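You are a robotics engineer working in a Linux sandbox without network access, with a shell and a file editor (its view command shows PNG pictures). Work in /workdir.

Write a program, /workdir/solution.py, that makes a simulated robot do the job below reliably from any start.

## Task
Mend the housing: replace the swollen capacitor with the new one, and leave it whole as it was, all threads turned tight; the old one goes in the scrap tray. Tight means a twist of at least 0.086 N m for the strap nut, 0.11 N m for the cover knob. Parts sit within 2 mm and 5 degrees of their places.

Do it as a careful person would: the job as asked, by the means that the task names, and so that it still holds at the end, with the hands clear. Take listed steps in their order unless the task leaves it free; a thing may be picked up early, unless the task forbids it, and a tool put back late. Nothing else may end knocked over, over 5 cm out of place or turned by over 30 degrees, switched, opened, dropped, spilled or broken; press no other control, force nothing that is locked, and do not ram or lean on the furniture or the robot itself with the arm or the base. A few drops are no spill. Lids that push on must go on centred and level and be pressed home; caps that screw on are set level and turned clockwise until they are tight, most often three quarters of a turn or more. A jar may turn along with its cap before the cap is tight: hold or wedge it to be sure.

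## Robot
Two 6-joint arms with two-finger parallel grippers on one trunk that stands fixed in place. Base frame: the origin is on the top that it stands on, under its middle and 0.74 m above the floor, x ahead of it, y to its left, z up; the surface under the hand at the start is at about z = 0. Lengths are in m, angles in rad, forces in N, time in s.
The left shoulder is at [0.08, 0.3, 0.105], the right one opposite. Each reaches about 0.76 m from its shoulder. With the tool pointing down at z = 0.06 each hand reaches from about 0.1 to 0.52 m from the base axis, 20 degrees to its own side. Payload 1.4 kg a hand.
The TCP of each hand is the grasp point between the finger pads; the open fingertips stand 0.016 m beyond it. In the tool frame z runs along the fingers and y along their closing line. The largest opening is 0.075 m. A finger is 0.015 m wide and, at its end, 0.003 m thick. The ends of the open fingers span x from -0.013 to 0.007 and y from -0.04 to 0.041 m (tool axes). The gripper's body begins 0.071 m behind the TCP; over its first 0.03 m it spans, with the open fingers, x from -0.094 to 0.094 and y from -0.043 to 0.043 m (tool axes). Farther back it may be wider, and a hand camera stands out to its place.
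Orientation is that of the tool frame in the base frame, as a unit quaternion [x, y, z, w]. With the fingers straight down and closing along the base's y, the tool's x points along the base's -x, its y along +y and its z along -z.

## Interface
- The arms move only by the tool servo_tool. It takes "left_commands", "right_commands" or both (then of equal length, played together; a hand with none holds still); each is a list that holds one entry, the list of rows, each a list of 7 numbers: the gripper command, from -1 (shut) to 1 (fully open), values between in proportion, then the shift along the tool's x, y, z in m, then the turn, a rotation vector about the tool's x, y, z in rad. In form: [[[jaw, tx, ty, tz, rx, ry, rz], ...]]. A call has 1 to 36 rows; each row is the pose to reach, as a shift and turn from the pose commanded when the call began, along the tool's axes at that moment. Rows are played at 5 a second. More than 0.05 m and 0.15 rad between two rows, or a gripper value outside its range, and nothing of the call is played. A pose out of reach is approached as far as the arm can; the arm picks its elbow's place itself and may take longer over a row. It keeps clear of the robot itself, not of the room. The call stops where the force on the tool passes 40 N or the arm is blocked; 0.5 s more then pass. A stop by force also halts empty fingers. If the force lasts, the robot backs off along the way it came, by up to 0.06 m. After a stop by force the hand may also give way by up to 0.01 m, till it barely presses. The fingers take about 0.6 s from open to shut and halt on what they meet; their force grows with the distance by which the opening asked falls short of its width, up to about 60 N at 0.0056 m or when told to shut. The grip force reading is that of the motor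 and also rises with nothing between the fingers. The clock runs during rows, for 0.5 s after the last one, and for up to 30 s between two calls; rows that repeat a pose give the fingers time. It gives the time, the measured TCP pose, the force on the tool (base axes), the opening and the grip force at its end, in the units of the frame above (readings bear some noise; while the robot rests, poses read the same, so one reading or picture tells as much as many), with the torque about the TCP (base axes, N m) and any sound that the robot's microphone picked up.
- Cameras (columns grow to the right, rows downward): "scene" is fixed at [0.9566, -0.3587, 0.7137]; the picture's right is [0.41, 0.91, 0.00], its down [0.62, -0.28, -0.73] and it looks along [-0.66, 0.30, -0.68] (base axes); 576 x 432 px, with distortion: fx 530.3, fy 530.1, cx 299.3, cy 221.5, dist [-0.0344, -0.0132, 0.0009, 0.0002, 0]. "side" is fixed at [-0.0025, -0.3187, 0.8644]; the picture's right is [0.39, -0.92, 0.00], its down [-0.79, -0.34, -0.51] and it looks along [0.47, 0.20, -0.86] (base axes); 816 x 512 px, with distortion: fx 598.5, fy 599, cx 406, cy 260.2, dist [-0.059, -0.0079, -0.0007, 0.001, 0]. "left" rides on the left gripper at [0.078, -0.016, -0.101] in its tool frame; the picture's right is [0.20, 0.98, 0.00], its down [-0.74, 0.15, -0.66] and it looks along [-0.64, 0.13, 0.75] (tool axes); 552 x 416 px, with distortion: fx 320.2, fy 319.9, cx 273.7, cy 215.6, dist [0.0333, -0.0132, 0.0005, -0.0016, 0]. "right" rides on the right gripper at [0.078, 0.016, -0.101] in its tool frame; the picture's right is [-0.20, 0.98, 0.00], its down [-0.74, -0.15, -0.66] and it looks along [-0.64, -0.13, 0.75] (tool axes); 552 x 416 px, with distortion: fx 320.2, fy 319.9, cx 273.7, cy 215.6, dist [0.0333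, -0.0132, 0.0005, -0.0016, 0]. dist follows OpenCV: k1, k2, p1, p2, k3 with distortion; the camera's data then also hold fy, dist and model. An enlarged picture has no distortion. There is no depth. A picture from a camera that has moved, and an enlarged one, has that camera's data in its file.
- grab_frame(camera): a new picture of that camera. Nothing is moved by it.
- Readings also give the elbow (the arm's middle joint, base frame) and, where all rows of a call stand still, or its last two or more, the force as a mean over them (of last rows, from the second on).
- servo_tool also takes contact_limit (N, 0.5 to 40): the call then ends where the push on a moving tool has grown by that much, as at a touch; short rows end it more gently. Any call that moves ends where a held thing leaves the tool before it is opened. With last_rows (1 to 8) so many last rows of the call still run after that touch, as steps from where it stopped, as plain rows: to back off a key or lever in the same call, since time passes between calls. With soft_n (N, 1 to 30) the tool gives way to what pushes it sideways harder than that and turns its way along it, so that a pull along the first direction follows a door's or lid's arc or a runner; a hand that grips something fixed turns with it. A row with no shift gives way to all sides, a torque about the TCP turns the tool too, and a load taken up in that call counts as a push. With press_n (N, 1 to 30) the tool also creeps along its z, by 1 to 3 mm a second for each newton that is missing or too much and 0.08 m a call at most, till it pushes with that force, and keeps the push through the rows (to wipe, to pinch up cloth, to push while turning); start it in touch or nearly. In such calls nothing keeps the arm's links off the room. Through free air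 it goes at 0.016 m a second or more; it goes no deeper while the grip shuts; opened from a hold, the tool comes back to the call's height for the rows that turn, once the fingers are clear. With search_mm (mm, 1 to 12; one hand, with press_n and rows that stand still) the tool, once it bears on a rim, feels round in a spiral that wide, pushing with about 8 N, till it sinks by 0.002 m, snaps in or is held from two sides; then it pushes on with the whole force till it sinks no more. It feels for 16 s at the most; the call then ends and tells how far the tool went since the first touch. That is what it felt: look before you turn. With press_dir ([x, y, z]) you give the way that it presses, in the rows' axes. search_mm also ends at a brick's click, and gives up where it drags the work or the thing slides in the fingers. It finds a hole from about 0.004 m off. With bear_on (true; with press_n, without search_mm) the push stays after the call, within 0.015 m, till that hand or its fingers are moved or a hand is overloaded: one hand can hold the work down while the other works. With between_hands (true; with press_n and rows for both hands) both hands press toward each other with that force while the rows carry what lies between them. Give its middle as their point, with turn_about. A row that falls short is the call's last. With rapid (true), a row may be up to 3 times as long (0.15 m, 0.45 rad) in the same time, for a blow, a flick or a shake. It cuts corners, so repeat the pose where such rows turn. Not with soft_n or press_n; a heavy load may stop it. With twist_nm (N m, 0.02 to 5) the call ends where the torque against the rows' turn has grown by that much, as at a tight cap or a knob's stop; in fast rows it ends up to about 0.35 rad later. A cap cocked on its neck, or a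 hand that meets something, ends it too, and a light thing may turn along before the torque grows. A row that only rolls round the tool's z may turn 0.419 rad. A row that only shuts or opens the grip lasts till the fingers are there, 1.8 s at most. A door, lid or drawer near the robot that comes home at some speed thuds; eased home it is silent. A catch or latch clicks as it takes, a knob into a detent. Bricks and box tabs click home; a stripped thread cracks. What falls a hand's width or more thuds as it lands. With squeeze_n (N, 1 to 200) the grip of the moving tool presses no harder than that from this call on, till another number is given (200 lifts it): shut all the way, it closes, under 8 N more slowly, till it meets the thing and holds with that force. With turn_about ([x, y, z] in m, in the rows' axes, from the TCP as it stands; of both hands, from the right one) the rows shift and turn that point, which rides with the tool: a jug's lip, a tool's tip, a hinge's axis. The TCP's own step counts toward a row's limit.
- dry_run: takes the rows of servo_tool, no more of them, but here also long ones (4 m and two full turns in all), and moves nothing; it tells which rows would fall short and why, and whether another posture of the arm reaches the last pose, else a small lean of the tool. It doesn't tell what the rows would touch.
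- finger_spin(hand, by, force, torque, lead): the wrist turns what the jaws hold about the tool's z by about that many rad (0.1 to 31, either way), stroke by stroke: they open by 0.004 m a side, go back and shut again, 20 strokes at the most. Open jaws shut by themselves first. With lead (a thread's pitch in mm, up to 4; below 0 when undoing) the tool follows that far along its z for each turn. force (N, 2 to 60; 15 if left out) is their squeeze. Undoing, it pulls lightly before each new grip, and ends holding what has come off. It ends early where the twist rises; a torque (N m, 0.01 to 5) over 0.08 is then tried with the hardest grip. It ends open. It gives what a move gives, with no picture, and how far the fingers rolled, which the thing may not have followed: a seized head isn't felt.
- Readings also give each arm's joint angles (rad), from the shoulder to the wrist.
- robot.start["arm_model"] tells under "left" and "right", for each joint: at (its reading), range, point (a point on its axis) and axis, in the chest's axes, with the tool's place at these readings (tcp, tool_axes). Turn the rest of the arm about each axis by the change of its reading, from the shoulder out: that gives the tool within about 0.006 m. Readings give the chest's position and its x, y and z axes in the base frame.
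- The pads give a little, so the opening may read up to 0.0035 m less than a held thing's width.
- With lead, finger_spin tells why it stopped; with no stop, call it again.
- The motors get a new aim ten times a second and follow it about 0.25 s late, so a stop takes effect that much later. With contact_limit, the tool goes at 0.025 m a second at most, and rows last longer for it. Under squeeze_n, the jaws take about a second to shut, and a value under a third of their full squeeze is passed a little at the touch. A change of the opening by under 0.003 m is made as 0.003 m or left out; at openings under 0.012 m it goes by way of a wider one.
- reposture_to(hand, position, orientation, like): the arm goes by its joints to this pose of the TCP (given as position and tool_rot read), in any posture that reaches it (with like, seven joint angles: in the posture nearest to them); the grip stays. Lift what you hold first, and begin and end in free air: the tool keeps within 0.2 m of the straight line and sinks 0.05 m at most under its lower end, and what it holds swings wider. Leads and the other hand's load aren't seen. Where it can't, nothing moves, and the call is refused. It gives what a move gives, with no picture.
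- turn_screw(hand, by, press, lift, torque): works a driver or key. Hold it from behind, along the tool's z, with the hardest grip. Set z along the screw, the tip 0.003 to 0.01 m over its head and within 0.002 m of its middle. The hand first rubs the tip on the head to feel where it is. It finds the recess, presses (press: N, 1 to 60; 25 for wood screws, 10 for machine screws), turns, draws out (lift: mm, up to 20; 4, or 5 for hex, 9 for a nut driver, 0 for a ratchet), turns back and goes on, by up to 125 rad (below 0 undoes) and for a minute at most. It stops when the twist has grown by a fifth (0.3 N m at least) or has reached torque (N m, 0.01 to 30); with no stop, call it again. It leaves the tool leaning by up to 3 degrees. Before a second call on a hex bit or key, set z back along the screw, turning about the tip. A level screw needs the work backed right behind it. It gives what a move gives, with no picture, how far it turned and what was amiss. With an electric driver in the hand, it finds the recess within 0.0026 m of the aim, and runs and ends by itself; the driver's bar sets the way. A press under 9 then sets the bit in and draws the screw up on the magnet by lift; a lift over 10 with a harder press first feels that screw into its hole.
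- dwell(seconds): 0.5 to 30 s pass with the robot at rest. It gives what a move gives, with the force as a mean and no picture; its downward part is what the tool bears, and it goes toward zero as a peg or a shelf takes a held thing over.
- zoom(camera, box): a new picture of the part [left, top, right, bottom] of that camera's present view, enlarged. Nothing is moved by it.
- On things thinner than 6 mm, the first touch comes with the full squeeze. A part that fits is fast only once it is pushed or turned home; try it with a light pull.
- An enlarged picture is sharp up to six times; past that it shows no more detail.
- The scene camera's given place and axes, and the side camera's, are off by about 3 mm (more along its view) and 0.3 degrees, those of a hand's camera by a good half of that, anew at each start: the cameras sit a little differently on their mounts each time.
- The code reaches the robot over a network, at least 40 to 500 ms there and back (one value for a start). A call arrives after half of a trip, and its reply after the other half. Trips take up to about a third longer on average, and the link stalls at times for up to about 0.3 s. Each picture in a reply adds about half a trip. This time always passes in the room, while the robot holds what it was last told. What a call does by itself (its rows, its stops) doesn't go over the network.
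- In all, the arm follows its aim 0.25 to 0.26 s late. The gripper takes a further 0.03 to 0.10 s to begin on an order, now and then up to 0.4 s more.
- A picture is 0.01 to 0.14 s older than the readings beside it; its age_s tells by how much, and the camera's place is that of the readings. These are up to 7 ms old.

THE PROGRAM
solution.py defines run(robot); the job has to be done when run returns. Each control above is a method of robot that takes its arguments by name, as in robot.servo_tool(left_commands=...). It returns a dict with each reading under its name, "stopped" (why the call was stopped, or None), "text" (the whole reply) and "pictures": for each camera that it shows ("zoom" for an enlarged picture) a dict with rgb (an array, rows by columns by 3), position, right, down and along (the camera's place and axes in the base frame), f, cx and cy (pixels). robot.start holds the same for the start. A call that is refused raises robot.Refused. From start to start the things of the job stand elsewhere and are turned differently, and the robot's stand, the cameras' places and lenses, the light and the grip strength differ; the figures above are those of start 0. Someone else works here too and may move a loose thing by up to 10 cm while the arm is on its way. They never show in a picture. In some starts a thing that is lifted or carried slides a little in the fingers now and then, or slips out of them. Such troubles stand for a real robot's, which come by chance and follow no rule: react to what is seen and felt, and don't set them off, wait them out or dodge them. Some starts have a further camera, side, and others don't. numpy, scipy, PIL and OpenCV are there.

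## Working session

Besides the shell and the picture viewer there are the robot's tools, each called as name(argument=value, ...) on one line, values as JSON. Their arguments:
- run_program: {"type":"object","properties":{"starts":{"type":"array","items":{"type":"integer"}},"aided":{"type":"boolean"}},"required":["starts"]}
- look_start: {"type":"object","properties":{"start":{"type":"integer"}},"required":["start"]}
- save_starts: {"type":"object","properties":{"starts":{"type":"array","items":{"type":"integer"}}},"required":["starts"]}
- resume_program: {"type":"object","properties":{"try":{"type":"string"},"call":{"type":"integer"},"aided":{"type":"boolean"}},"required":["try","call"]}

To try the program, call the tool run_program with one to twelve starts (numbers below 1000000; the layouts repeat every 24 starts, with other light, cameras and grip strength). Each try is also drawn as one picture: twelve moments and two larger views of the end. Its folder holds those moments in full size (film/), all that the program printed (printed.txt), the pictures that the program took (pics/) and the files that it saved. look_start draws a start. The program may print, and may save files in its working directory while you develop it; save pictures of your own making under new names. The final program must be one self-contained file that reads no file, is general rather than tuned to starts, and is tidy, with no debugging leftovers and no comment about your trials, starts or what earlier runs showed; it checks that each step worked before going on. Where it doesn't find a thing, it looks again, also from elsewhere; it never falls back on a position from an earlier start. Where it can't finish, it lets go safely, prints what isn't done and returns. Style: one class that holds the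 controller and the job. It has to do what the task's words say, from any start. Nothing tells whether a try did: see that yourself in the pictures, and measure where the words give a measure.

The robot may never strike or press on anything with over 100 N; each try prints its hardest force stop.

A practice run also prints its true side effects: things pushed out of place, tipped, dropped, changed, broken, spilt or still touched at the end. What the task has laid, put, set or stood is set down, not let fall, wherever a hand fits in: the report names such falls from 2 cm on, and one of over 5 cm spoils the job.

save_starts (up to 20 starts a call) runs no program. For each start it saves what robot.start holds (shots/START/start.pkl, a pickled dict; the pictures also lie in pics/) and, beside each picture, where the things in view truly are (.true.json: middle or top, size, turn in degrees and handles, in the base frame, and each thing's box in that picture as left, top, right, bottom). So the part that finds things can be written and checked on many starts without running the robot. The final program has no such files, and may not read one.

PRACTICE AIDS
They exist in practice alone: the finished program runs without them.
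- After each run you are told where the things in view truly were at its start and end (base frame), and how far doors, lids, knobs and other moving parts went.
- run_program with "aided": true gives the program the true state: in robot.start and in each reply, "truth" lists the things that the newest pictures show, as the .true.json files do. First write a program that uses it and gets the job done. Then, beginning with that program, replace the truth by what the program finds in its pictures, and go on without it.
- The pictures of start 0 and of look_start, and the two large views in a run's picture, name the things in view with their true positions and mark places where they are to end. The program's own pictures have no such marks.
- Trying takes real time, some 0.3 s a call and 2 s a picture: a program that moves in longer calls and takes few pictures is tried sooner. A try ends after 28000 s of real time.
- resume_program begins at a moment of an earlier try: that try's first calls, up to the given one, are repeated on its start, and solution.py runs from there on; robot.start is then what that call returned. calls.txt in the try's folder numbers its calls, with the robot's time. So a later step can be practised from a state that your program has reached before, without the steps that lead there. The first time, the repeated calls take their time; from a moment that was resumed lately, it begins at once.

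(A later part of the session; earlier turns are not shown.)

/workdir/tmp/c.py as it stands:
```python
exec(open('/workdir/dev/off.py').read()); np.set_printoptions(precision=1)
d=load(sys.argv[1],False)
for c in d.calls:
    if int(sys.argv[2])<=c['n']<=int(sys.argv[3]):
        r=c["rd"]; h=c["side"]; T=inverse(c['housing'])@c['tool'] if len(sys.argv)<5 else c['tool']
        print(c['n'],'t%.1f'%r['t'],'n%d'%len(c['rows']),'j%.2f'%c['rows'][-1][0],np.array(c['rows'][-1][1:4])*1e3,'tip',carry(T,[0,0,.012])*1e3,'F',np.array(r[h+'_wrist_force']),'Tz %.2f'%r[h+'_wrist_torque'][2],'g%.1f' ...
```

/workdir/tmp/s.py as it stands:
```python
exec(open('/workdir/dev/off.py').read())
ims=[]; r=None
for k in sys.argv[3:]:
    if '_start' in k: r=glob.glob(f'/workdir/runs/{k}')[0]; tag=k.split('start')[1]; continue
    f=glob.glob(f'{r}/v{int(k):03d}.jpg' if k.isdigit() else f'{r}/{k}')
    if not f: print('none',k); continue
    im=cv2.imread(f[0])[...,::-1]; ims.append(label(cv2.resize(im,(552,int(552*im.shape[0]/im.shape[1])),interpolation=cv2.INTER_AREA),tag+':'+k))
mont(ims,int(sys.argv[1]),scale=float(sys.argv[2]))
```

```bash
cd /workdir; cat src/h_skills.py
```

```text
    # -------------------------------------------------------------- taking and leaving things

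    def grasp(self, thing, width):
        """Shut the fingers on a thing and check that it is there; a thing that lies tumbled may be caught askew."""
        place, size = self.place(thing), thing.kind.size
        self.set_jaw(squeeze_n=thing.kind.squeeze)
        thing.square = abs(self.gap() - width) < 0.002 + 0.04 * width
        if not (thing.square or not self.standing(thing) and 0.8 * size.min() < self.gap() < np.linalg.norm(size)):
            self.missed(thing, width)
        local = inverse(self.tool()) @ place
        thing.width, thing.local = self.gap(), squared(thing.kind, local) if thing.square else local
        thing.holder, self.held = "hand", thing

    def missed(self, thing, width):
        """Draw back from a thing that the fingers did not get hold of."""
        self.set_jaw(min(WIDE, max(self.gap(), width) + 0.007))
        if thing.holder == "housing":
            self.rise(HOVER)
            self.sight_seated(thing)
        else:
            thing.sure = False
            self.slide(shifted(self.tool(), self.backing(self.tool())))
        raise Mishap(f"the fingers missed the {thing.name}")

    def release(self, holder, place, opening):
        self.slide(self.tool())
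        self.held.holder, self.held.local, self.held = holder, place, None
        self.set_jaw(opening)

    def lose(self, thing):
        """Note that a thing has fallen from where it was."""
        thing.local, thing.holder, thing.sure = flattened(self.place(thing)), "table", False
        self.held = None

    def pick(self, thing, goal, width, opening):
        """Pick a thing up from the table, following it with the camera on the way down."""
        self.set_jaw(opening)
        self.travel(shifted(goal, self.backing(goal)))
        for share, reach in ((0.45, 0.014), (0.0, 0.006)):
            before = self.place(thing)
            if not self.sight(thing, reach):
                thing.sure = False
                raise Mishap(f"the {thing.name} is not where it was")
            middle, turn = carry(before, thing.kind.middle), difference(self.place(thing), before)[3:]
            if np.linalg.norm(turn * (1, 1, 0.6)) > 0.25:
                raise Mishap(f"the {thing.name} lies otherwise than it seemed")
            goal = shifted(about(middle, turn[2]) @ goal, self.middle(thing) - middle)
            aim = self.within_reach(goal)
            self.slide(shifted(aim, share * self.backing(aim)), 0.008)
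        self.settle(aim, 0.7 * MM)
        self.grasp(thing, width)
        self.slide(self.within_reach(shifted(self.tool(), self.backing(aim))), 0.01)

    def set_down(self, plan, floor=0.0):
        """Lower the held thing until it bears on the floor, in the first pose that the plan gives for its grip, and let go."""
        thing = self.held
        opening = max(thing.width + 0.012, thing.kind.opening)
        goal = self.approach(plan(inverse(thing.local), opening), self.backing)
        if goal is None:
            raise Mishap(f"there is no place to leave the {thing.name}")
        before = thing.local
        seen = self.sight_held()
        if np.linalg.norm(difference(thing.local, before)[3:]) > 2 * DEG and (goal @ before)[2, 2] > 0.99:
            goal = self.approach([*islice(plan(inverse(thing.local), opening), 1), goal], self.backing)
        goal = shifted(goal, (floor - carry(goal @ thing.local, thing.kind.skin)[:, 2].min()) * EZ)
        self.slide(shifted(goal, 0.012 * EZ), 0.015)
        heights = (self.press(goal, depth, 0.004) + depth for depth in (0.004, 0.009, 0.014))
        if not any(height > 0.0025 for height in heights) or self.tool()[2, 3] > goal[2, 3] + 0.01:
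            self.bare &= np.linalg.norm((self.cells - goal[:3, 3])[:, :2], axis=1) > 0.05
            self.slide(shifted(goal, self.backing(goal)))
            raise Mishap(f"the {thing.name} did not come to rest on the table")
        place = self.place(thing)
        standing = seen and place[2, 2] > 0.99
        self.release("table", upright(place[:3, 3], heading(place[:3, 0])) if standing else place, opening)
        thing.sure = seen
        self.slide(shifted(self.tool(), self.backing(goal)), 0.012)

    def parking(self, thing, up, near):
        """A plan for leaving a thing on the table with its own direction up pointing up."""
        spots = self.spots(thing, near)
        return lambda grip, opening: self.landings(thing, grip, up, spots, opening)

    def park(self):
        thing = self.held
        self.set_down(self.parking(thing, EZ, self.middle(thing)))

    def standing(self, thing):
        return thing.local[2, 2] > 0.9999

    def first_grip(self, thing):
        """The best way to pick up a thing as it lies."""
        solids, grips = self.obstacles(), self.rough_grips(thing)
        floor = min(0.0, carry(self.place(thing), thing.kind.skin)[:, 2].min()) + 2.5 * MM
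        for margin, elbow in ((2 * MM, 0.4), (MM, 0.0)):
            for goal, width, opening in grips:
                if self.access(goal, self.backing(goal), opening, solids, margin, floor, elbow):
                    return goal, width, opening
        raise Unfinished(f"the {thing.name} lies where the hand cannot take it")

    def fitting_grip(self, thing):
        """A pose in which the hand can take a standing part so as to fit it, and the turn that it will have on its seat; or None."""
        place, kind, solids = self.place(thing), thing.kind, self.obstacles(thing)
        leans = self.turning_range(thing)[:1] if kind.pitch else None
        goals = [goal for goal in self.holds(thing, place, leans)
                 if self.access(goal, self.backing(goal), kind.opening, solids, 2 * MM, place[2, 3] + 2 * MM, 0.4)]
        goals.sort(key=lambda goal: not self.in_view(thing, goal))
        return next(((goal, turn) for turn, goal in product((0, np.pi) if kind.period else ROLLS, goals) if kind.pitch
                     or self.fits_seat(thing, self.home(thing) @ upright(CENTRE, turn) @ inverse(place) @ goal)), None)

    def righting(self, thing):
        """A plan for leaving a thing upright where the hand can take it again, or else lying so that it can be stood up."""
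        spots, solids, kind = self.spots(thing, self.housing()[:3, 3]), self.obstacles(thing), thing.kind
        up = self.place(thing)[2, :3]
        back = (up if abs(up[2]) < 0.7 else -thing.local[2, :3]) * (1, 1, 0)
        lying = max((EX, -EX, EY, -EY), key=lambda axis: axis @ back) if kind.period else unit(back)

        def plan(grip, opening):
            firm = thing.square and grip[2, 2] < -np.cos(50 * DEG)
            for goal in self.landings(thing, grip, EZ, spots, opening, 0.006) if firm else ():
                holds = self.holds(thing, goal @ inverse(grip), (0.2,))
                if any(abs(wrap(facing(hold) - self.outward(hold[:3, 3]))) < 1.75
                       and self.access(hold, self.backing(hold), kind.opening, solids, 0.008) for hold in holds):
                    yield goal
            for room, tilt in product((0.02, 0.008, None), (0, 0.15, 0.3)):
                for goal in self.landings(thing, grip, unit(lying - tilt * grip[:3, 2]), spots, opening):
                    place = goal @ inverse(grip)
                    steep = tip_at(carry(place, kind.middle) + 0.008 * EZ, heading(-place[:3, 2]), 51 * DEG)
                    handy = abs(wrap(facing(steep) - self.outward(steep[:3, 3]))) < 1.1
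                    if room is None or handy and self.access(steep, self.backing(steep), opening, solids, room):
                        yield goal
        return plan

    def stand_up(self, thing, handy):
        """See to it that a thing stands upright where handy finds a use for it, and give what that finds."""
        for _ in range(6):
            if not self.held:
                if not thing.sure:
                    self.locate(thing)
                if self.standing(thing) and (found := handy(thing)):
                    return found
                self.pick(thing, *self.first_grip(thing))
                self.sight_held()
            self.set_down(self.righting(thing))
            thing.sure = thing.sure and self.sight(thing)
        raise Mishap(f"the {thing.name} does not stay upright")

    def fetch(self, thing):
        """Pick a part up from the table in a grip with which it can be fitted."""
        goal, thing.turn = self.stand_up(thing, self.fitting_grip)
        self.pick(thing, goal, thing.kind.width, thing.kind.opening + 0.004)

    # -------------------------------------------------------------- working in the housing

    def reach_into(self, thing, aim):
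        """Bring the open fingers round a part of the housing, never pushing on where they land on something; aim gives their pose."""
        self.set_jaw(thing.kind.opening)
        self.travel(shifted(aim(), HOVER * EZ))
        for _ in range(4):
            self.check_housing()
            self.slide(shifted(aim(), 0.014 * EZ), 0.01)
            self.settle(shifted(aim(), 0.014 * EZ), 0.7 * MM, 2)
            if self.press(aim(), 0, 0.005) < 0.003:
                return self.settle(aim(), tries=2)
            self.rise(HOVER - 0.005)
        raise Mishap(f"the fingers do not get round the {thing.name}")

    def draw_out(self, thing):
        """Lift the held part straight off its seat, pulling harder step by step if it sticks."""
        start = self.tool()
        clear = self.home(thing)[2, 3] + thing.kind.entry + 0.008 - self.place(thing)[2, 3]
        for pull, pace in ((0.012, 0.003), (0.017, 0.05), (0.022, 0.05), (0.027, 0.05)):
            self.slide(self.within_reach(shifted(start, pull * EZ)), pace, bound=True)
            if self.tool()[2, 3] > start[2, 3] + 0.007:
                return self.rise(max(start[2, 3] + clear - self.tool()[2, 3], 0.003))
        self.slide(start, bound=True)
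        self.release("housing", thing.seat, thing.kind.opening)
        raise Mishap(f"the {thing.name} does not come off")

    def lift_off(self, thing):
        goal = next((goal for goal in self.holds(thing, self.home(thing)) if self.fits_seat(thing, goal)), None)
        if goal is None:
            raise Unfinished(f"the hand cannot get at the {thing.name}")
        grip = inverse(self.housing()) @ goal
        self.reach_into(thing, lambda: self.housing() @ grip)
        self.grasp(thing, thing.kind.width)
        self.draw_out(thing)

    def stroke(self, thing, grip, start, end, rise, pull=0.0, arch=0.0, step=0.27, **options):
        """Turn the hand round a thread from one yaw to another, holding its part at grip and following its rise."""
        axis, q, path = self.place_on_thread(thing), self.joints(), []
        count = int(abs(end - start) / step) + 1
        steps = [(share, arch * min(1, 4 * share, 4 - 4 * share)) for share in np.linspace(0, 1, count + 1)[1:]]
        for share, extra in steps + ([(1, pull / 2), (1, pull)] if pull else []):
            q = self.joints_for(upright(axis + (share * rise + extra) * EZ, start + share * (end - start)) @ grip, q, 0.005)
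            if q is None:
                raise Mishap("a stroke is out of the arm's reach")
            path.append(q)
        return self.play(path, **({"rapid": True} if step > 0.14 else {}), **options)

    def regrip(self, thing, grip, yaw, look):
        """Bring the open fingers round a nut or the knob at this yaw, for the next stroke."""
        def aim():
            return upright(self.place_on_thread(thing), yaw) @ grip

        if self.off(upright(self.place_on_thread(thing), self.hand_yaw()) @ grip) < 0.008:
            self.stroke(thing, grip, self.hand_yaw(), yaw, 0, arch=0.004, jaw=jaw_for(thing.kind.opening))
            if self.off(aim()) < 0.004:
                if look:
                    self.check_housing()
                self.settle(aim(), MM, 1)
                if self.off(aim()) < 0.003:
                    return
            self.rise(HOVER)
        self.reach_into(thing, aim)

    def place_on_thread(self, thing):
        return self.home(thing)[:3, 3] + thing.raised * EZ

    def unscrew(self, thing):
        """Turn a nut or the knob until it comes off in the fingers."""
        kind = thing.kind
        lean, first, last = self.turning_range(thing)
        grip, rise = tip_at(kind.hold * EZ, 0, lean), kind.pitch * (last - first) / (2 * np.pi)
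        for count in range(int(3 * kind.rest / rise)):
            self.regrip(thing, grip, first, count % 4 == 1)
            pull = 0.006 * (thing.raised + rise > 0.55 * kind.rest)
            self.stroke(thing, grip, first, last, rise, pull, jaw=-1.0, bound=True, squeeze_n=kind.squeeze)
            if self.gap() < 0.7 * kind.width:
                self.missed(thing, kind.width)
            thing.raised = min(thing.raised + rise, kind.rest)
            if pull and self.tool()[2, 3] > self.place_on_thread(thing)[2] + grip[2, 3] + 0.6 * pull:
                thing.holder, thing.local, thing.width, thing.square, self.held = "hand", inverse(grip), self.gap(), True, thing
                return self.draw_out(thing)
        raise Unfinished(f"the {thing.name} does not come loose")

    def take_off(self, thing):
        if thing.holder == "housing":
            (self.unscrew if thing.kind.pitch else self.lift_off)(thing)
        if thing.holder == "hand":
            self.park()
        if not (self.closed() or self.yaw_known):
            self.study_housing()

    def scrap(self, thing):
        """Pull the old capacitor and set it down in the tray."""
        tray = self.things["tray"]
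        if thing.holder == "housing":
            self.lift_off(thing)
        elif thing.holder == "table":
            self.locate(thing)
            if self.in_tray(thing):
                return
            self.pick(thing, *self.first_grip(thing))
        self.locate(tray)
        self.set_down(self.binning(thing), 0.004)
        self.reserved.pop(thing.name, None)

    def in_tray(self, thing):
        return (np.abs(carry(inverse(self.place(self.things["tray"])), self.middle(thing))[:2]) < (0.06, 0.05)).all()

    def binning(self, thing):
        """A plan for leaving a capacitor in the tray, as upright and as near its middle as the arm can."""
        tray = self.things["tray"]
        offsets = sorted(([x, y, 0.004] for x in np.linspace(-0.032, 0.032, 5) for y in np.linspace(-0.022, 0.022, 3)), key=np.linalg.norm)
        walls = self.solids(tray)[1:]

        def plan(grip, opening):
            for tilt in np.arange(0, 1.3, 0.15):
                up = np.cos(tilt) * EZ + np.sin(tilt) * unit(-grip[:3, 0] * (1, 1, 0))
                for goal in self.landings(thing, grip, up, carry(self.place(tray), offsets), opening, 0.006):
                    if clearance(carry(goal @ inverse(grip), thing.kind.skin), walls) > 0.008:
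                        yield goal
        return plan

    def seat(self, thing, aim, rests):
        """Lower the held part onto its seat, feeling round for it; aim gives the part's place, rests whether it has got there."""
        kind = thing.kind
        over = (kind.entry + 0.006) * EZ
        self.travel(shifted(aim() @ inverse(thing.local), over + 0.002 * EZ))
        for count, offset in enumerate(PROBES):
            if count % 3 == 0:
                view = self.look(self.place(thing)[:3, 3] * (1, 1, 0) + 0.05 * EZ, 0.075) if kind is not COVER else None
                if not self.sight_held():
                    raise Mishap(f"the {thing.name} lies askew in the fingers")
                if view and not self.sight_housing(view=view):
                    self.check_housing()
            goal = shifted(aim() @ inverse(thing.local), offset * (1.7 if kind is not CAPACITOR else 1))
            self.slide(shifted(goal, over - 0.003 * EZ), 0.005)
            self.settle(shifted(goal, over - 0.003 * EZ), 0.35 * MM)
            if rests(goal):
                return
            self.slide(shifted(self.tool(), (goal[2, 3] - self.tool()[2, 3]) * EZ + over), 0.008, bound=True)
        raise Mishap(f"the {thing.name} does not go onto its seat")

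    def press(self, goal, depth, pace=0.003):
        """Push down to this depth under goal, and give the height over goal at which the hand comes to rest."""
        self.slide(shifted(goal, -depth * EZ), pace, bound=True)
        return self.tool()[2, 3] - goal[2, 3]

    def fit(self, thing):
        """Put the held capacitor, strap or cover in its place."""
        kind = thing.kind

        def rests(goal):
            if kind is CAPACITOR:
                return self.press(goal, 0.007) < kind.entry - MM and self.press(goal, 0.022) < 1.2 * MM
            if kind is COVER and self.press(shifted(goal, 0.03 * EZ), 0, 0.01) > 0.004:
                return False
            return self.press(goal, 0.003) < 1.8 * MM

        self.seat(thing, lambda: self.home(thing) @ upright(CENTRE, thing.turn), rests)
        self.release("housing", thing.seat, kind.opening)

    def start_thread(self, thing):
        """Set the held nut or knob on its thread and turn it until the thread holds it."""
        kind = thing.kind
        _, first, last = self.turning_range(thing)

        def aim():
            return upright(self.home(thing)[:3, 3], last - facing(inverse(thing.local)))

        def rests(goal):
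            height = self.press(shifted(goal, kind.rest * EZ), 0.003)
            if height > 0.003:
                return False
            thing.raised = kind.rest + height
            start = self.hand_yaw()
            grip = inverse(upright(self.place_on_thread(thing), start)) @ self.tool()
            thing.holder, thing.local, held, self.held = "housing", thing.seat, thing.local, None
            self.stroke(thing, shifted(grip, -0.002 * EZ), start, first, 0, 0.009, bound=True)
            thing.holder, thing.local, self.held = "hand", held, thing
            if self.tool()[2, 3] < (self.place_on_thread(thing) + grip[:3, 3])[2] + 0.0035:
                return True
            self.slide(shifted(self.tool(), 0.005 * EZ))
            self.stroke(thing, shifted(grip, 0.012 * EZ), first, last, 0)
            return False

        self.seat(thing, aim, rests)
        thing.raised = kind.rest - kind.pitch * (last - first) / (2 * np.pi)
        self.release("housing", thing.seat, kind.opening)

    def tighten(self, thing):
        """Turn a nut or the knob down until its twist stops the hand twice running."""
        kind = thing.kind
        lean, first, last = self.turning_range(thing)
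        grip, stops = tip_at(kind.hold * EZ, 0, lean), 0
        for count in range(int(3 * kind.rest / kind.pitch * 2 * np.pi / (last - first))):
            self.regrip(thing, grip, last, count % 4 == 1)
            drop = min(thing.raised, kind.pitch * (last - first) / (2 * np.pi))
            if thing.raised - drop > 0.8 * kind.pitch:
                options = dict(squeeze_n=kind.squeeze)
            else:
                options = dict(squeeze_n=40, step=0.07 if stops else 0.135, twist_nm=kind.twist)
            stopped = self.stroke(thing, grip, last, first, -drop, jaw=-1.0, bound=True, **options)
            if self.gap() < 0.7 * kind.width:
                self.missed(thing, kind.width)
            turned = last - self.hand_yaw()
            thing.raised = max(0.0, thing.raised - kind.pitch * turned / (2 * np.pi))
            stops = stops + 1 if stopped and (turned < 0.6 or not stops) else int(bool(stopped))
            if stops == 2:
                return self.set_jaw(kind.opening)
        raise Unfinished(f"the {thing.name} does not get tight")

    def put_on(self, thing):
        """Fit a part, and take it off again for another try if it is seen not to sit right."""
        if thing.holder != "housing":
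            self.fetch(thing)
            (self.start_thread if thing.kind.pitch else self.fit)(thing)
        if thing.kind.pitch:
            self.tighten(thing)
        self.rise(HOVER)
        height, tilt = self.sight_seated(thing)
        if height > 2.5 * MM or tilt > 5 * DEG:
            thing.raised = min(max(height, 0.0), thing.kind.rest)
            self.take_off(thing)
            raise Mishap(f"the {thing.name} did not sit right")
        self.reserved.pop(thing.name, None)

    # -------------------------------------------------------------- the whole job

    def lookouts(self):
        """High poses of the hand from which its camera overlooks the table."""
        base = self.arm.points[0] * (1, 1, 0)
        inward = -np.sign(base[1])
        goals = (self.steepest(base + 0.28 * level(inward * turn) + 0.4 * EZ, roll) for turn in (0.0, 0.9, -0.9, 1.7) for roll in (1.8, -1.8))
        return (goal for goal in goals if goal is not None)

    def take_stock(self):
        """Find the things, moving the arms out of the way and looking from the hands where some are hidden."""
        views = self.room_views()
        missing = self.survey(views)
        near = self.middle(self.things["housing"]) if "housing" in self.things else CENTRE
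        for self.arm in sorted(self.arms.values(), key=lambda arm: self.reach(near, arm)):
            for goal in self.lookouts() if missing else ():
                self.travel(goal)
                missing = self.survey(self.room_views()) and self.survey([self.look()])
                if not missing:
                    break
        if set(missing) - {"leaflet"}:
            raise Unfinished(f"not found: {', '.join(missing)}")
        self.map_table(views)

    def choose_arm(self):
        """Take the arm that reaches everything best, and put the other out of its way."""
        points = np.array([self.middle(self.things[name]) for name in ("housing", "tray", "new capacitor")])
        arm, idle = sorted(self.arms.values(), key=lambda arm: (self.reach(points, arm) * (1.55, 1.03, 1)).max())
        hand = self.read_pose(idle)[:3, 3]
        if np.linalg.norm((points - hand)[:, :2], axis=1).min() < 0.27 and self.reach(points, idle).min() < 0.33:
            self.arm = idle
            turn = max(np.linspace(-1.6, 1.6, 9), key=lambda turn: np.linalg.norm(points - idle.points[0] - 0.25 * level(turn), axis=1).min())
            self.travel(self.steepest(idle.points[0] * (1, 1, 0) + 0.25 * level(turn) + 0.32 * EZ))
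        self.arm = arm
        housing = self.things["housing"]
        arm.guess[SITE] = arm.fix[SITE] = (*housing.local[:2, 3], 0)
        housing.holder, housing.local = "housing", np.eye(4)
        for name, (kind, seat) in PARTS.items():
            thing = self.things.setdefault(name, SimpleNamespace(name=name, kind=kind, holder="housing", local=pose(seat), sure=True))
            thing.seat, thing.raised, thing.turn = pose(seat), 0.0, 0.0

    def study_housing(self):
        """Look at the housing from several sides, which shows how the arm's readings err."""
        found, camera_known = 0, self.arm.lens_shift.any()
        self.set_jaw(WIDE)
        for rolls in ((0, 0.4, -0.4), (1.2, 0.8, 0.4), (-1.2, -0.8, -0.4), (0, 0.4, -0.4)):
            point = self.housing()[:3, 3] + (0.06 if found < 3 else 0.045) * EZ
            goal = next((goal for roll in rolls for goal in self.vantages(point, 0.1, [roll])), None)
            if goal is not None:
                self.travel(goal)
                camera_known = camera_known or self.find_camera()
                found += self.sight_housing(0.03 if found < 2 else 0.01)
        if found < 2:
            self.things["housing"].sure = False
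            raise Mishap("the housing is not where it was")

    def find_housing(self):
        """Find the housing again after it has been moved."""
        self.withdraw()
        self.scan_housing(self.room_views())
        if self.held:
            self.park()
        self.set_jaw(WIDE)
        self.approach(self.vantages(self.housing()[:3, 3] + 0.06 * EZ, 0.15))
        self.scan_housing([self.look()])
        self.things["housing"].sure = True
        self.study_housing()

    def recoil(self):
        """Let go of what is fixed, and lift the hand clear of where it was at work."""
        if not self.held and self.arm.jaw < 0 and self.gap() > (self.arm.jaw + 1) * WIDE / 2 + 0.003:
            self.set_jaw(self.gap() + 0.007)
        if self.tool()[2, 3] < 0.125:
            self.rise(HOVER)

    def attempt(self, step, *arguments):
        """Do a step, and do it again after a mishap."""
        for count in range(8):
            try:
                if count:
                    self.recoil()
                if "housing" in self.things and not self.things["housing"].sure:
                    self.find_housing()
                return step(*arguments)
            except Mishap as mishap:
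                print(f"Trying again: {mishap}.")
                reason = mishap
        raise Unfinished(reason)

    def reserve(self):
        """Keep room for the hand at the tray and for the cover on the table."""
        old, cover = self.things["old capacitor"], self.things["cover"]
        goal = next(self.binning(old)(tip_at(CAPACITOR.hold * EZ, np.pi / 2, 0.1), 0.05), None)
        if goal is not None:
            self.reserved[old.name] = carry(goal, self.hand_points(0.05)), []
        for spot in self.spots(cover, self.housing()[:3, 3])[:1]:
            self.reserved[cover.name] = np.zeros((0, 3)), self.solids(cover, pose(spot))

    def withdraw(self):
        """Take the hand up and away from everything."""
        base = self.arm.points[0] * (1, 1, 0)
        self.travel(self.steepest(base + 0.25 * level(self.outward(self.tool()[:3, 3])) + 0.22 * EZ))

    def prepare(self):
        """Share out the room on the table, and stand the new capacitor ready."""
        new = self.things["new capacitor"]
        self.map_table(self.room_views())
        self.reserve()
        self.stand_up(new, lambda thing: self.reach(self.middle(thing)) < 0.45)
        holds = self.holds(new, self.place(new), (0.1,))
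        self.reserved[new.name] = np.vstack([carry(hold, self.hand_points(0.05)) for hold in holds]), []

    def steps(self):
        names = list(PARTS)[:5]
        return ([("find the things", self.take_stock), ("choose an arm", self.choose_arm), ("measure the housing", self.study_housing),
                 ("stand the new capacitor ready", self.prepare)] + [(f"take the {name} off", self.take_off, name) for name in names]
                + [("put the old capacitor in the tray", self.scrap, "old capacitor")]
                + [(f"fit the {name}", self.put_on, name) for name in ["new capacitor"] + names[::-1]] + [("clear the hands", self.withdraw)])

    def give_up(self):
        """Leave what is held, and take the hand away."""
        for step in [self.recoil] + ([self.park] if self.held else []) + [self.withdraw]:
            with suppress(Unfinished, Mishap, self.robot.Refused):
                step()

    def mend(self):
        steps = self.steps()
        for index, (_, step, *names) in enumerate(steps):
            try:
                self.attempt(step, *(self.things[name] for name in names))
            except (Unfinished, self.robot.Refused) as reason:
                self.give_up()
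                print(f"Stopped: {reason}. Not done: {'; '.join(words for words, *_ in steps[index:])}.")
                return
        print("The capacitor is replaced and the housing is closed and tight.")


def run(robot):
    Job(robot).mend()
```

```bash
cd /workdir; cat src/e_control.py src/f_plan.py
```

```text
# ------------------------------------------------------------------ the job

class Unfinished(Exception):
    """The job cannot go on."""


class Mishap(Exception):
    """A step went wrong and may be tried again."""


# What the readings miss, and where the housing stands: the joints' offsets, ripple and play, the shift and tilt of the arm's
# foot, the shift of the hand off its roll axis, the turn of its camera about the fingertips, and the housing's x, y and yaw.
BEND, FOOT, HAND, CAMERA, SITE = slice(0, 19), slice(19, 24), slice(24, 27), slice(27, 30), slice(30, 33)
FIX_DOUBT = np.r_[np.r_[1.2, 1.2, 1.2, 2, 2, 3, [0.25] * 12, 0.05] * DEG, [5 * MM] * 3, [0.7 * DEG] * 2,
                  MM, MM, 0.3 * MM, [0.2 * DEG] * 3, 4 * MM, 4 * MM, 0.05]
FLEX = np.array([0, 0.05, 0.12, 0.33, 1.1, 0]) * DEG  # how far each joint gives for each N m
PLAY = np.array([-0.12, 0, 0, 0, 0, 0]) * DEG  # how far each joint stays behind its motor
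SLACK = np.array([3.5, 6.5, 9, 5.5, 2, 4]) * 1e-3  # how far each joint trails its command
STRETCHED = 0.9  # the angle of the elbow under which the arm is slow to settle
ROLLS = np.array([0, 0.5, -0.5, 1, -1, 1.3, -1.3, 1.55, -1.55, 1.8, -1.8])  # yaws of the hand from the outward direction
WIDE = 0.075
HOVER = 0.024  # the height over a part of the housing at which the hand arrives and leaves
# Where a part is tried, round the place at which its seat is seen.
PROBES = [CENTRE] + [radius * MM * level(turn * 2 * np.pi / count) for radius, count in ((1.1, 6), (2.1, 9)) for turn in range(count)]


class Job:
    def __init__(self, robot):
        self.robot = robot
        self.reading = robot.start
        self.arms = {side: self.read_arm(side) for side in ("left", "right")}
        self.arm = self.arms["right"]
        self.things = {}
        self.held = None
        self.sightings = []
        self.reserved = {}
        self.cells = lattice((0.15, 0), 0.7, 0.005)
        self.bare = np.zeros(len(self.cells), bool)
        self.yaw_known = False

    # -------------------------------------------------------------- readings

    def read_arm(self, side):
        start = self.robot.start
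        model = start["arm_model"][side]
        chest = pose(start["chest position"], np.array(start["chest axes"], float).T)
        limits = np.array(model["range"])[JOINTS]
        tool = pose(model["tcp"], Rotation.from_matrix(np.array(model["tool_axes"]).T).as_matrix())
        arm = SimpleNamespace(side=side, at=np.array(model["at"])[JOINTS], low=limits[:, 0], high=limits[:, 1],
                              points=carry(chest, np.array(model["point"])[JOINTS]), tool=chest @ tool,
                              axes=unit(np.array(model["axis"])[JOINTS]) @ chest[:3, :3].T, lens=make_view(start["pictures"][side]),
                              lens_shift=np.zeros(3), jaw=1.0, sense=0.0, lead=np.zeros(6), guess=0 * FIX_DOUBT, fix=0 * FIX_DOUBT)
        arm.mount = inverse(self.read_pose(arm)) @ arm.lens.pose
        arm.skin = hand_skin(arm.mount)
        return arm

    def value(self, name, arm=None):
        return np.asarray(self.reading[f"{(arm or self.arm).side}_{name}"], float)

    def joints(self, arm=None):
        return self.value("joint angles", arm)[JOINTS]

    def gap(self):
        return float(self.value("finger_gap"))

    def read_pose(self, arm=None):
        arm = arm or self.arm
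        return pose(self.value("position", arm), chain(arm, self.joints(arm))[0][:3, :3])

    def fine_joints(self):
        """The joint readings, refined by the finer reading of the hand's position."""
        q = self.joints()
        tool, points, axes = chain(self.arm, q)
        return q + np.linalg.pinv(jacobian(tool[:3, 3], points, axes)[:3], 0.05) @ (self.value("position") - tool[:3, 3])

    def bending(self, q, sense):
        """How the corrections of the joints act on their angles."""
        return np.c_[np.eye(6), np.diag(np.sin(2 * q)), np.diag(np.cos(2 * q)), np.eye(6)[0] * sense]

    def true_arm(self, q, sense=None):
        """The arm's model with the corrections that hold near this posture."""
        arm, sense = self.arm, self.arm.sense if sense is None else sense
        error = FLEX * gravity_torques(*chain(arm, q)) + PLAY * sense + self.bending(q, sense) @ arm.fix[BEND]
        foot = nudged(pose(arm.points[0]), np.r_[arm.fix[FOOT], 0]) @ pose(-arm.points[0])
        return SimpleNamespace(at=arm.at - error, points=carry(foot, arm.points), axes=arm.axes @ foot[:3, :3].T,
                               tool=foot @ arm.tool @ pose(arm.fix[HAND]), low=arm.low, high=arm.high)

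    def true_chain(self, q, sense=None):
        return chain(self.true_arm(q, sense), q)

    def true_pose(self, q, read, sense):
        return self.true_chain(q, sense)[0] @ inverse(chain(self.arm, q)[0]) @ read

    def tool(self):
        """Where the hand truly is, as far as is known."""
        return self.true_pose(self.joints(), self.read_pose(), self.arm.sense)

    def camera_mount(self):
        return pose(TIP, rot(self.arm.fix[CAMERA])) @ pose(self.arm.lens_shift - TIP) @ self.arm.mount

    def housing(self):
        x, y, yaw = self.arm.fix[SITE]
        return upright((x, y, 0), yaw)

    def outward(self, point):
        return heading(point - self.arm.points[0])

    def hand_yaw(self):
        tool = self.tool()
        out = self.outward(tool[:3, 3])
        return out + wrap(facing(tool) - out)

    def reach(self, points, arm=None):
        """How far points lie from the arm's base, seen from above."""
        return np.linalg.norm((points - (arm or self.arm).points[0])[..., :2], axis=-1)

    def joints_for(self, goal, near=None, margin=0.04):
        """The joint readings at which the hand truly is at goal, or None."""
        arm, q = self.arm, near
        if near is None:
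            out, q = self.outward(goal[:3, 3]), arm.at.copy()
            q[0] += arm.axes[0, 2] * wrap(out - self.outward(arm.tool[:3, 3]))
            q[5] += np.sign(arm.axes[5, 2]) * wrap(facing(goal) - out)
            if not arm.low[5] - 0.5 < q[5] < arm.high[5] + 0.5:
                return None
        for _ in range(2):
            q = solve_joints(self.true_arm(q), goal, q, margin)
            if q is None:
                break
        return q

    # -------------------------------------------------------------- learning the arm's errors

    def note(self, view, place, information, flat=False):
        """Take a sighting of the housing, or of something flat on the table, into the arm's corrections."""
        turn = np.kron(np.eye(2), view.pose[:3, :3])
        self.sightings.append(SimpleNamespace(q=view.q, sense=view.sense, read=view.read, flat=flat,
                                              seen=inverse(view.pose) @ place, information=turn.T @ information @ turn))
        self.calibrate(view.q)
        self.place_view(view)
        return view.pose @ self.sightings[-1].seen

    def calibrate(self, near):
        """Fit the corrections to all sightings, trusting most the recent ones from postures like this one."""
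        arm = self.arm
        for _ in range(3):
            normal = np.diag(1 / FIX_DOUBT ** 2)
            target = normal @ (arm.guess - arm.fix)
            for age, sighting in enumerate(self.sightings[::-1]):
                tool, points, axes = self.true_chain(sighting.q, sighting.sense)
                tool = tool @ inverse(chain(arm, sighting.q)[0]) @ sighting.read
                camera = tool @ self.camera_mount()
                place = camera @ sighting.seen
                by_joints = jacobian(place[:3, 3], points, axes)
                by_turn = jacobian(place[:3, 3], carry(tool, TIP), tool[:3, :3].T)
                by_tilt = jacobian(place[:3, 3], points[:1], np.eye(3)[:2])
                rates = np.c_[by_joints @ self.bending(sighting.q, sighting.sense), np.eye(6)[:, :3], by_tilt,
                              np.eye(6)[:, :3] @ tool[:3, :3], by_turn, -np.eye(6)[:, [0, 1, 5]] * (not sighting.flat)]
                turn = np.kron(np.eye(2), camera[:3, :3])
                spread = np.linalg.inv(turn @ sighting.information @ turn.T + 1e-3 * np.eye(6))
                slack = (0.01 + min(0.09, 0.3 * np.abs(sighting.q - near).max() + 0.02 * age)) * DEG
                doubt = [1, 1, 0.7 * MM, 0.5 * DEG, 0.5 * DEG, 10] if sighting.flat else [0.1 * MM] * 3 + [0.1 * DEG] * 3
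                weight = np.linalg.inv(spread + by_joints @ by_joints.T * slack ** 2 + np.diag(doubt) ** 2)
                error = difference(flattened(place) if sighting.flat else self.housing(), place)
                sighting.misfit = error @ weight @ error
                weight /= 1 + sighting.misfit / 60
                normal += rates.T @ weight @ rates
                target += rates.T @ weight @ error
            arm.fix += np.linalg.solve(normal, target)

    def move_housing(self, place):
        """Take it that the housing now stands at this place, and keep what its sightings have taught."""
        place = flattened(place)
        change = inverse(self.housing()) @ place
        for sighting in self.sightings:
            if not sighting.flat:
                sighting.seen = sighting.seen @ change
        step = np.r_[place[:2, 3], heading(place[:3, 0])] - self.arm.fix[SITE]
        self.arm.guess[SITE] += step
        self.arm.fix[SITE] += step

    # -------------------------------------------------------------- moving

    def command(self, rows, bound=False, **options):
        """Play rows, and keep track of how far each joint's command leads the joint; bound: something holds the hand."""
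        arm, before = self.arm, self.fine_joints()
        aim = chain(arm, before + arm.lead)[0] @ pose(rows[-1][1:4], rot(rows[-1][4:]))
        self.reading = self.robot.servo_tool(**{f"{arm.side}_commands": [rows]}, **options)
        stopped = self.reading["stopped"]
        aimed = None if stopped else solve_joints(arm, aim, self.joints(), -0.1)
        if not stopped and (aimed is None or aimed[2] < STRETCHED or not bound and (np.abs(aimed - self.joints()) > SLACK + 0.02).any()):
            self.come_to_rest()
        after = self.fine_joints()
        arm.sense = float(np.clip(arm.sense + (after[0] - before[0]) / 0.003, -1, 1))
        arm.lead = np.zeros(6) if aimed is None else aimed - after
        if not bound:
            arm.lead = np.clip(arm.lead, -SLACK, SLACK)
        if self.held and self.gap() < 0.4 * self.held.width:
            name = self.held.name
            self.lose(self.held)
            raise Mishap(f"the {name} slipped out of the fingers")
        if stopped and "twist_nm" not in options:
            raise Mishap(f"a move was cut short: {stopped}")
        return stopped

    def come_to_rest(self):
        for _ in range(6):
            before, self.reading = self.value("position"), self.robot.dwell(seconds=0.5)
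            if np.linalg.norm(self.value("position") - before) < 0.8 * MM:
                break

    def play(self, path, jaw=None, **options):
        """Move through these joint readings, taking up the joints' slack, after setting the jaw if that is given."""
        arm, rows, stopped = self.arm, [], None
        last, lead, poses = self.fine_joints(), np.clip(arm.lead, -SLACK, SLACK), []
        for q in path:
            lead, last = np.clip(lead + 1.5 * (q - last), -SLACK, SLACK), q
            poses.append(chain(arm, np.clip(q + lead, arm.low, arm.high))[0])
        if jaw is not None:
            arm.jaw, rows = jaw, [[jaw, 0, 0, 0, 0, 0, 0]]
        while (poses or rows) and not stopped:
            origin, last, turn = inverse(chain(arm, self.fine_joints() + arm.lead)[0]), np.eye(4), np.zeros(3)
            while poses:
                step = difference(origin @ poses[0], last)
                count = int(max(np.linalg.norm(step[:3]) / 0.048, np.linalg.norm(step[3:]) / (0.44 if "rapid" in options else 0.148))) + 1
                if len(rows) + count > 36:
                    break
                for k in range(count):
                    row = nudged(last, step * (k + 1) / count)
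                    turn = unwound(rotvec(row), turn)
                    rows.append([arm.jaw, *row[:3, 3].tolist(), *turn.tolist()])
                last = origin @ poses.pop(0)
            stopped, rows = self.command(rows, **options), []
        return stopped

    def straight(self, goal, pace=0.03, start=None, near=None, margin=0.005):
        """Joint readings along a straight line to goal, or None where the arm cannot follow it."""
        start, near = (self.tool(), self.joints()) if start is None else (start, near)
        step = difference(goal, start)
        count = int(max(np.linalg.norm(step[:3]) / pace, np.linalg.norm(step[3:]) / min(0.13, 20 * pace))) + 1
        path = []
        for k in range(count):
            near = self.joints_for(nudged(start, step * (k + 1) / count), near, margin)
            if near is None:
                return None
            path.append(near)
        return path

    def slide(self, goal, pace=0.02, **options):
        path = self.straight(goal, pace)
        if path is None:
            raise Mishap("a place is out of the arm's reach")
        return self.play(path, **options)

    def rise(self, height):
        """Lift the hand straight up, as far toward this height as the arm can."""
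        paths = (self.straight(shifted(self.tool(), share * height * EZ), 0.01) for share in (1, 0.8, 0.6, 0.3))
        self.play(next(filter(None, paths), []))

    def off(self, goal):
        """How far the fingertips are from where this pose has them."""
        return np.linalg.norm(carry(self.tool(), TIP) - carry(goal, TIP))

    def settle(self, goal, tolerance=0.5 * MM, tries=3):
        """Creep to goal until the hand rests within tolerance of it."""
        for _ in range(tries):
            error = difference(goal, self.tool())
            if np.linalg.norm(error[:3]) + 0.03 * np.linalg.norm(error[3:]) < tolerance:
                break
            self.slide(goal, 0.01)

    def sweep(self, q0, q1):
        """Joint readings in even steps from one posture to another."""
        fine = [chain(self.arm, q0 + (q1 - q0) * share)[0] for share in np.linspace(0, 1, 9)]
        steps = np.array([difference(b, a) for a, b in zip(fine, fine[1:])])
        length = max(np.linalg.norm(steps[:, :3], axis=1).max() / 0.04, np.linalg.norm(steps[:, 3:], axis=1).max() / 0.13)
        count = int(max(8 * length, np.abs(q1 - q0).max() / 0.16)) + 1
        return [q0 + (q1 - q0) * (k + 1) / count for k in range(count)]

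    def set_jaw(self, opening=None, **options):
        """Open the fingers to this width, or shut them."""
        self.play([], jaw_for(opening), **options)

    # -------------------------------------------------------------- planning moves

    def place(self, thing):
        frames = {"table": lambda: np.eye(4), "housing": self.housing, "hand": self.tool}
        return frames[thing.holder]() @ thing.local

    def middle(self, thing):
        return carry(self.place(thing), thing.kind.middle)

    def home(self, thing):
        return self.housing() @ thing.seat

    def solids(self, thing, place=None):
        place = self.place(thing) if place is None else place
        return [(place @ local, size) for local, size in thing.kind.solids]

    def foot(self, arm):
        x, y, _ = arm.points[0] / MM
        return [brick(x, y, 80, 200, 0, 12), drum(x, y, 55, 0, 160)]

    def links(self, arm):
        return [(pose(point), np.array([LINK])) for point in link_points(chain(arm, self.joints(arm))[1])]

    def obstacles(self, ignored=None):
        """All that the working arm has to keep clear of; its own foot comes first."""
        idle = next(arm for arm in self.arms.values() if arm is not self.arm)
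        hand = [(self.read_pose(idle) @ place, size) for place, size in (brick(-5, 0, 215, 140, -160, -35), brick(-20, 0, 85, 120, -35, 25))]
        mast = [(place, size + 0.015) for place, size in MAST]
        things = [thing for thing in self.things.values() if thing.holder != "hand" and thing is not ignored]
        return self.foot(self.arm) + self.foot(idle) + self.links(idle) + hand + mast + [solid for thing in things for solid in self.solids(thing)]

    def hand_points(self, opening):
        return self.arm.skin[:, :3] + self.arm.skin[:, 3:] * EY * opening / 2

    def room(self, q, points, solids):
        """At this posture, how far these points of the hand and the arm's links stay from the solids and from the table."""
        tool, joints, _ = self.true_chain(q)
        points = carry(tool, points)
        return np.array([min(clearance(points, solids), clearance(link_points(joints), solids[2:], LINK + 0.03) - LINK), points[:, 2].min()])

    def access(self, goal, lift, opening, solids, margin, floor=2.5 * MM, elbow=0.0):
        """Whether the hand can come to goal in a straight line from this shift off it, with the elbow bent by at least this much."""
        points, need = self.hand_points(opening), (margin, floor)
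        at_goal = carry(goal, points)
        q = self.joints_for(goal) if at_goal[:, 2].min() >= floor and clearance(at_goal, solids, margin) >= margin else None
        if q is None or q[2] < elbow:
            return False
        path = self.straight(shifted(goal, lift), 0.015, goal, q, 0.03)
        return path is not None and all((self.room(step, points, solids) >= need).all() for step in [q] + path)

    def within_reach(self, goal):
        """The goal, drawn in by the few millimetres that bring it and the way to it within the arm's reach."""
        options = (shifted(goal, -step * level(self.outward(goal[:3, 3]))) for step in np.arange(0, 0.011, 0.002))
        return next((option for option in options if self.straight(option, margin=0.02)), goal)

    def steepest(self, point, roll=0.0):
        """The most upright pose in which the hand comfortably reaches a point, or None."""
        out = self.outward(point)
        goals = (tool_down(point, out + roll, lean, out) for lean in np.arange(0, 1.5, 0.1))
        return next((goal for goal in goals if self.joints_for(goal, margin=0.06) is not None), None)

    def detours(self, q):
        """Postures that lie above this one or nearer to the arm's base."""
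        tool = self.true_chain(q)[0]
        point, out = tool[:3, 3], self.outward(tool[:3, 3])
        roll, base, radius = np.clip(wrap(facing(tool) - out), -1.8, 1.8), self.arm.points[0] * (1, 1, 0), self.reach(point)
        places = [(radius, point[2] + 0.05, roll), (min(radius, 0.5), 0.16, roll), (min(radius, 0.45), 0.23, roll), (0.25, 0.2, roll),
                  (0.3, 0.3, roll), (0.28, 0.42, roll), (0.15, 0.17, roll), (0.15, 0.17, np.copysign(1.5, roll)), (0.14, 0.24, 0)]
        goals = [self.steepest(base + distance * level(out) + height * EZ, turn) for distance, height, turn in places]
        postures = [self.joints_for(goal) for goal in [shifted(tool, 0.03 * EZ), shifted(tool, 0.08 * EZ)] + goals if goal is not None]
        return [posture for posture in postures if posture is not None]

    def route(self, goal):
        """Joint readings along a clear way to this pose, or None."""
        start, end, solids, points = self.joints(), self.joints_for(goal, margin=0.01), self.obstacles(), self.hand_points(self.gap())
        if end is None:
            return None
        if self.held:
            points = np.vstack([points, carry(self.held.local, self.held.kind.skin)])
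        ends = [(self.true_chain(q)[0][:3, 3], self.room(q, points, solids) - MM) for q in (start, end)]

        def free(q):
            tip = self.true_chain(q)[0][:3, 3]
            need = np.min([room + 0.25 * max(0, np.linalg.norm(tip - at) - 0.035) for at, room in ends] + [(0.016, 0.025)], axis=0)
            return (self.room(q, points, solids) >= need).all()

        @cache
        def clear(a, b):
            return all(map(free, np.linspace(nodes[a], nodes[b], 3 * len(self.sweep(nodes[a], nodes[b])) + 1)[1:]))

        nodes = np.array([start, end])
        if not clear(0, 1):
            nodes = np.array([start, end, *filter(free, self.detours(start) + self.detours(end))])
        lengths = np.linalg.norm((nodes[:, None] - nodes) * (1, 1, 1, 1, 1, 0.5), axis=2) + 0.05
        while (before := dijkstra(lengths, indices=0, return_predecessors=True)[1])[1] >= 0:
            legs = [(before[1], 1)]
            while legs[0][0]:
                legs.insert(0, (before[legs[0][0]], legs[0][0]))
            blocked = next((leg for leg in legs if not clear(*leg)), None)
            if blocked is None:
                return [q for a, b in legs for q in self.sweep(nodes[a], nodes[b]) + [nodes[b]]][:-1]
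            lengths[blocked] = np.inf
        return None

    def travel(self, goal):
        path = self.route(goal)
        if path is None:
            raise Mishap("there is no clear way for the arm")
        self.play(path)

    def approach(self, goals, off=None):
        """Go to the first of these poses to which there is a clear way, or to the shift off(pose) from it; gives that pose or None."""
        for goal in islice(goals, 8):
            path = self.route(shifted(goal, off(goal)) if off else goal)
            if path is not None:
                self.play(path)
                return goal
        return None

    def vantages(self, point, distance, rolls=ROLLS):
        """Poses from which the hand's camera looks down on a point from beyond the fingertips, the best first."""
        out, solids, options = self.outward(point), self.obstacles(), []
        for roll in rolls:
            for lean in np.arange(0.0, 1.3, 0.12):
                goal = tool_down(point, out + roll, lean, out) @ pose((-0.005, 0, -distance))
                if self.access(goal, CENTRE, WIDE, solids, 0.02) and carry(goal, self.hand_points(WIDE))[:, 2].min() > 0.035:
                    options.append((unit((goal @ self.arm.mount)[:3, 3] - point)[2] - 0.06 * abs(roll), goal))
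                    break
        return [goal for _, goal in sorted(options, key=lambda option: -option[0])]

    def depth_within(self, region):
        """For each cell of the table, how far it lies inside a region of cells."""
        return cv2.distanceTransform(region.reshape(int(len(region) ** 0.5), -1).astype(np.uint8), cv2.DIST_L2, 5).ravel() * 0.005

    def workspace(self):
        """The cells of the table from which the hand can take things: in its reach, and not behind the mast."""
        base, span = self.arm.points[0] * (1, 1, 0), self.reach(self.cells)
        rays = self.cells - base
        nearest = base + (rays @ -base / (span ** 2 + 1e-9)).clip(0, 1)[:, None] * rays
        return (np.linalg.norm(nearest, axis=1) > 0.1) & (self.reach(self.cells * (1, -1, 1)) > 0.12) & (span > 0.1) & (span < 0.57)

    def spots(self, thing, near):
        """Bare places on the table where this thing can be left, the handiest first."""
        room = self.depth_within(self.bare)
        radius, span = np.linalg.norm(thing.kind.size[:2]) / 2 if thing.kind.period else thing.kind.size[0] / 2, self.reach(self.cells)
        usable = (room > radius + 0.012) & (span > 0.15) & (span < 0.5)
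        points, room, span = self.cells[usable], room[usable], span[usable]
        for solid in self.obstacles(thing) + [solid for name, (_, solids) in self.reserved.items() if name != thing.name for solid in solids]:
            room = np.min([room] + [distances(points + height * EZ, solid) for height in (0.002, 0.02, 0.07)], axis=0)
        room -= radius
        scores = 2 * room.clip(max=0.045) - np.linalg.norm(points - near * (1, 1, 0), axis=1) - 2 * (np.abs(span - 0.3) - 0.06).clip(0)
        scores += 1.5 * self.depth_within(self.workspace())[usable].clip(max=0.1)
        return points[peaks(points, np.where(room > 0.014, scores, -np.inf), 0.03, -np.inf, 40)] if len(points) else points

    def resting(self, thing, turn, spot):
        """The place in which the thing, turned this way, rests with its middle over a spot."""
        middle = turn @ thing.kind.middle
        return pose(spot - np.r_[middle[:2], (thing.kind.skin @ turn[2]).min()], turn)

    def landings(self, thing, grip, up, spots, opening, margin=0.008):
        """Poses in which the hand can leave a thing that it holds at grip on these spots, with its own direction up pointing up."""
        solids, hand = self.obstacles(thing), raising(up) @ grip[:3, :3]
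        keep_clear = [points for name, (points, _) in self.reserved.items() if name != thing.name and len(points)]
        for spot in spots:
            for roll in np.r_[ROLLS, 2.05, -2.05]:
                turn = rot(EZ * (self.outward(spot) + roll - facing(hand))) @ raising(up)
                place = self.resting(thing, turn, spot)
                if any(clearance(points, self.solids(thing, place)) < 0.012 for points in keep_clear):
                    break
                goal = place @ grip
                if self.access(goal, self.backing(goal), opening, solids, margin, 0):
                    yield goal

    def backing(self, goal):
        """The shift by which the hand draws back from a thing on the table."""
        return 0.042 * unit(EZ - 0.6 * goal[:3, 2])

    def holds(self, thing, place, leans=None):
        """Poses in which the hand holds an upright thing as it has to for fitting it."""
        point = carry(place, thing.kind.hold * EZ)
        yaws = heading(place[:3, 1]) + np.array([0, np.pi]) if thing.kind.period else self.outward(point) + ROLLS
        return (tip_at(point, yaw, lean) for lean in leans or thing.kind.leans for yaw in yaws)

    def fits_seat(self, thing, goal, margin=0.2 * MM):
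        """Whether the hand can bring the thing to its seat, or take it from there, in this pose."""
        kind = thing.kind
        return self.access(goal, (max(kind.entry + 0.008, HOVER) + kind.rest) * EZ, kind.opening, self.obstacles(thing), margin)

    def turning_range(self, thing):
        """The lean, and the first and last yaw, of the longest stroke round a thread that has room to spare at both its ends."""
        point = carry(self.home(thing), thing.kind.hold * EZ)
        yaws, best = self.outward(point) + np.linspace(-1.85, 1.85, 21), (0.5, None)
        for rank, lean in enumerate(thing.kind.leans):
            first = None
            for yaw in yaws:
                if self.fits_seat(thing, tip_at(point, yaw, lean), 3.5 * MM):
                    first = yaw if first is None else first
                    best = max(best, (yaw - first - 0.3 * rank, (lean, first, yaw)), key=lambda entry: entry[0])
                elif not self.fits_seat(thing, tip_at(point, yaw, lean)):
                    first = None
            if best[0] > 3.4 - 0.3 * rank:
                break
        if best[1] is None:
            raise Unfinished(f"the hand has no room to turn the {thing.name}")
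        return best[1]

    def rough_grips(self, thing):
        """Ways to pick up a thing as it lies: pose, width and opening, with those first that let the hand stand it up."""
        place, kind, middle = self.place(thing), thing.kind, self.middle(thing)
        point, down, options = carry(place, (kind.middle + kind.hold * EZ) / 2), -place[:3, 2], []
        if kind.period:
            axes = [(place[:3, k], kind.width if k == 0 else kind.size[k]) for k in range(3) if abs(place[2, k]) < 0.5]
        elif abs(down[2]) > 0.8:
            axes = [(level(self.outward(point) + turn), kind.width) for turn in np.arange(4) * np.pi / 4]
        else:
            axes = [(unit(np.cross(EZ, down)), kind.width), (down, kind.size[2])]
        skews, leans = np.array([0, 8, -8, 16, -16, 23, -23, 30, -30]) * DEG, np.array([0, 10, 20, 28, 34, 40, 45, 49, 51, 53, 56, 58]) * DEG
        for (axis, width), side, skew, lean in product(axes, (1, -1), skews, leans):
            yaw = heading(axis) + side * np.pi / 2 + skew
            hand = rot(-level(yaw) * side * np.arcsin(axis[2]) / 2) @ tool_down(CENTRE, yaw, lean)[:3, :3]
            slant = np.arccos(hand[:, 2] @ down)
            cost = abs(slant - 39 * DEG) if slant < 42 * DEG else 0.5 + 0.3 * lean + 0.3 * (level(yaw) @ down < -0.7)
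            cost = {1: abs(lean - 0.8), -1: abs(lean - 0.2)}.get(int(down[2] / 0.8), cost) + 2 * abs(skew)
            for rise, short in product((0.003, 0.006, 0.009), (0.0, 0.007)):
                tip = (middle if abs(axis @ down) > 0.8 else point) + rise * EZ - short * level(yaw)
                options.append((cost + 30 * rise + 80 * short, pose(tip - 0.009 * hand[:, 2], hand), width, min(WIDE, width + 0.016 + 0.025 * abs(skew))))
        return [option[1:] for option in sorted(options, key=lambda option: option[0])]
```

```bash
cd /workdir; python3 tmp/c.py 033_start80 25 37 200; ls runs/033_start80/film; python3 tmp/s.py 2 1 033_start80 v007.jpg v009.jpg 'film/03*' 'film/02*'
```

```text
27 t46.1 n6 j0.43 [27.7  2.1 34.7] tip [-96.3 168.   65.8] F [0.3 0.6 0.1] Tz 0.01 g53.0 L [ 3.5  6.5  9.  -5.5  2.   4. ] 
29 t47.9 n5 j0.43 [27.6  2.2 34.6] tip [-96.2 168.1  65.9] F [ 0.1 -0.7  0.8] Tz 0.02 g53.0 L [ 3.5  6.5  9.  -5.5  2.   4. ] 
31 t49.7 n5 j0.43 [27.6  2.3 34.8] tip [-96.2 168.1  65.9] F [-0.2 -0.7  0.9] Tz 0.00 g53.0 L [ 3.5  6.5  9.  -5.5  2.   4. ] 
33 t51.5 n5 j0.43 [27.6  2.3 34.8] tip [-96.2 168.3  65.8] F [-0.1 -0.4  1.1] Tz 0.02 g53.0 L [ 3.5  6.5  9.  -5.5  2.   4. ] 
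34 t53.7 n1 j-1.00 [0. 0. 0.] tip [-96.4 167.5  65.3] F [ 1.1 -1.1  1.4] Tz -0.05 g0.0 L [ 1.2  6.5  5.4  4.4  1.1 -2.8] s
35 t54.9 n1 j0.19 [0. 0. 0.] tip [-96.4 167.9  65.7] F [ 0.5 -1.1  0.9] Tz 0.00 g44.5 L [ 0.8  6.5  4.3  3.2  1.6 -3.3] 
36 t56.1 n3 j0.19 [-26.2   2.3 -36.8] tip [-82.2 166.1 105.9] F [-2.1  2.6 -1.8] Tz 0.01 g44.5 L [ 3.5  0.8 -6.5  3.7  2.   4. ] 
37 t57.3 n3 j0.19 [-20.1   0.4 -14.6] tip [-82.4 164.5 130.8] F [-0.4  1.6 -1.9] Tz -0.02 g44.5 L [-1.1 -1.6 -5.2  5.5  1.3  3.9] 
00_0s.png
01_24s.png
02_42s.png
03_64s.png
04_82s.png
05_102s.png
06_118s.png
07_147s.png
08_165s.png
09_201s.png
10_231s.png
11_266s.png
```

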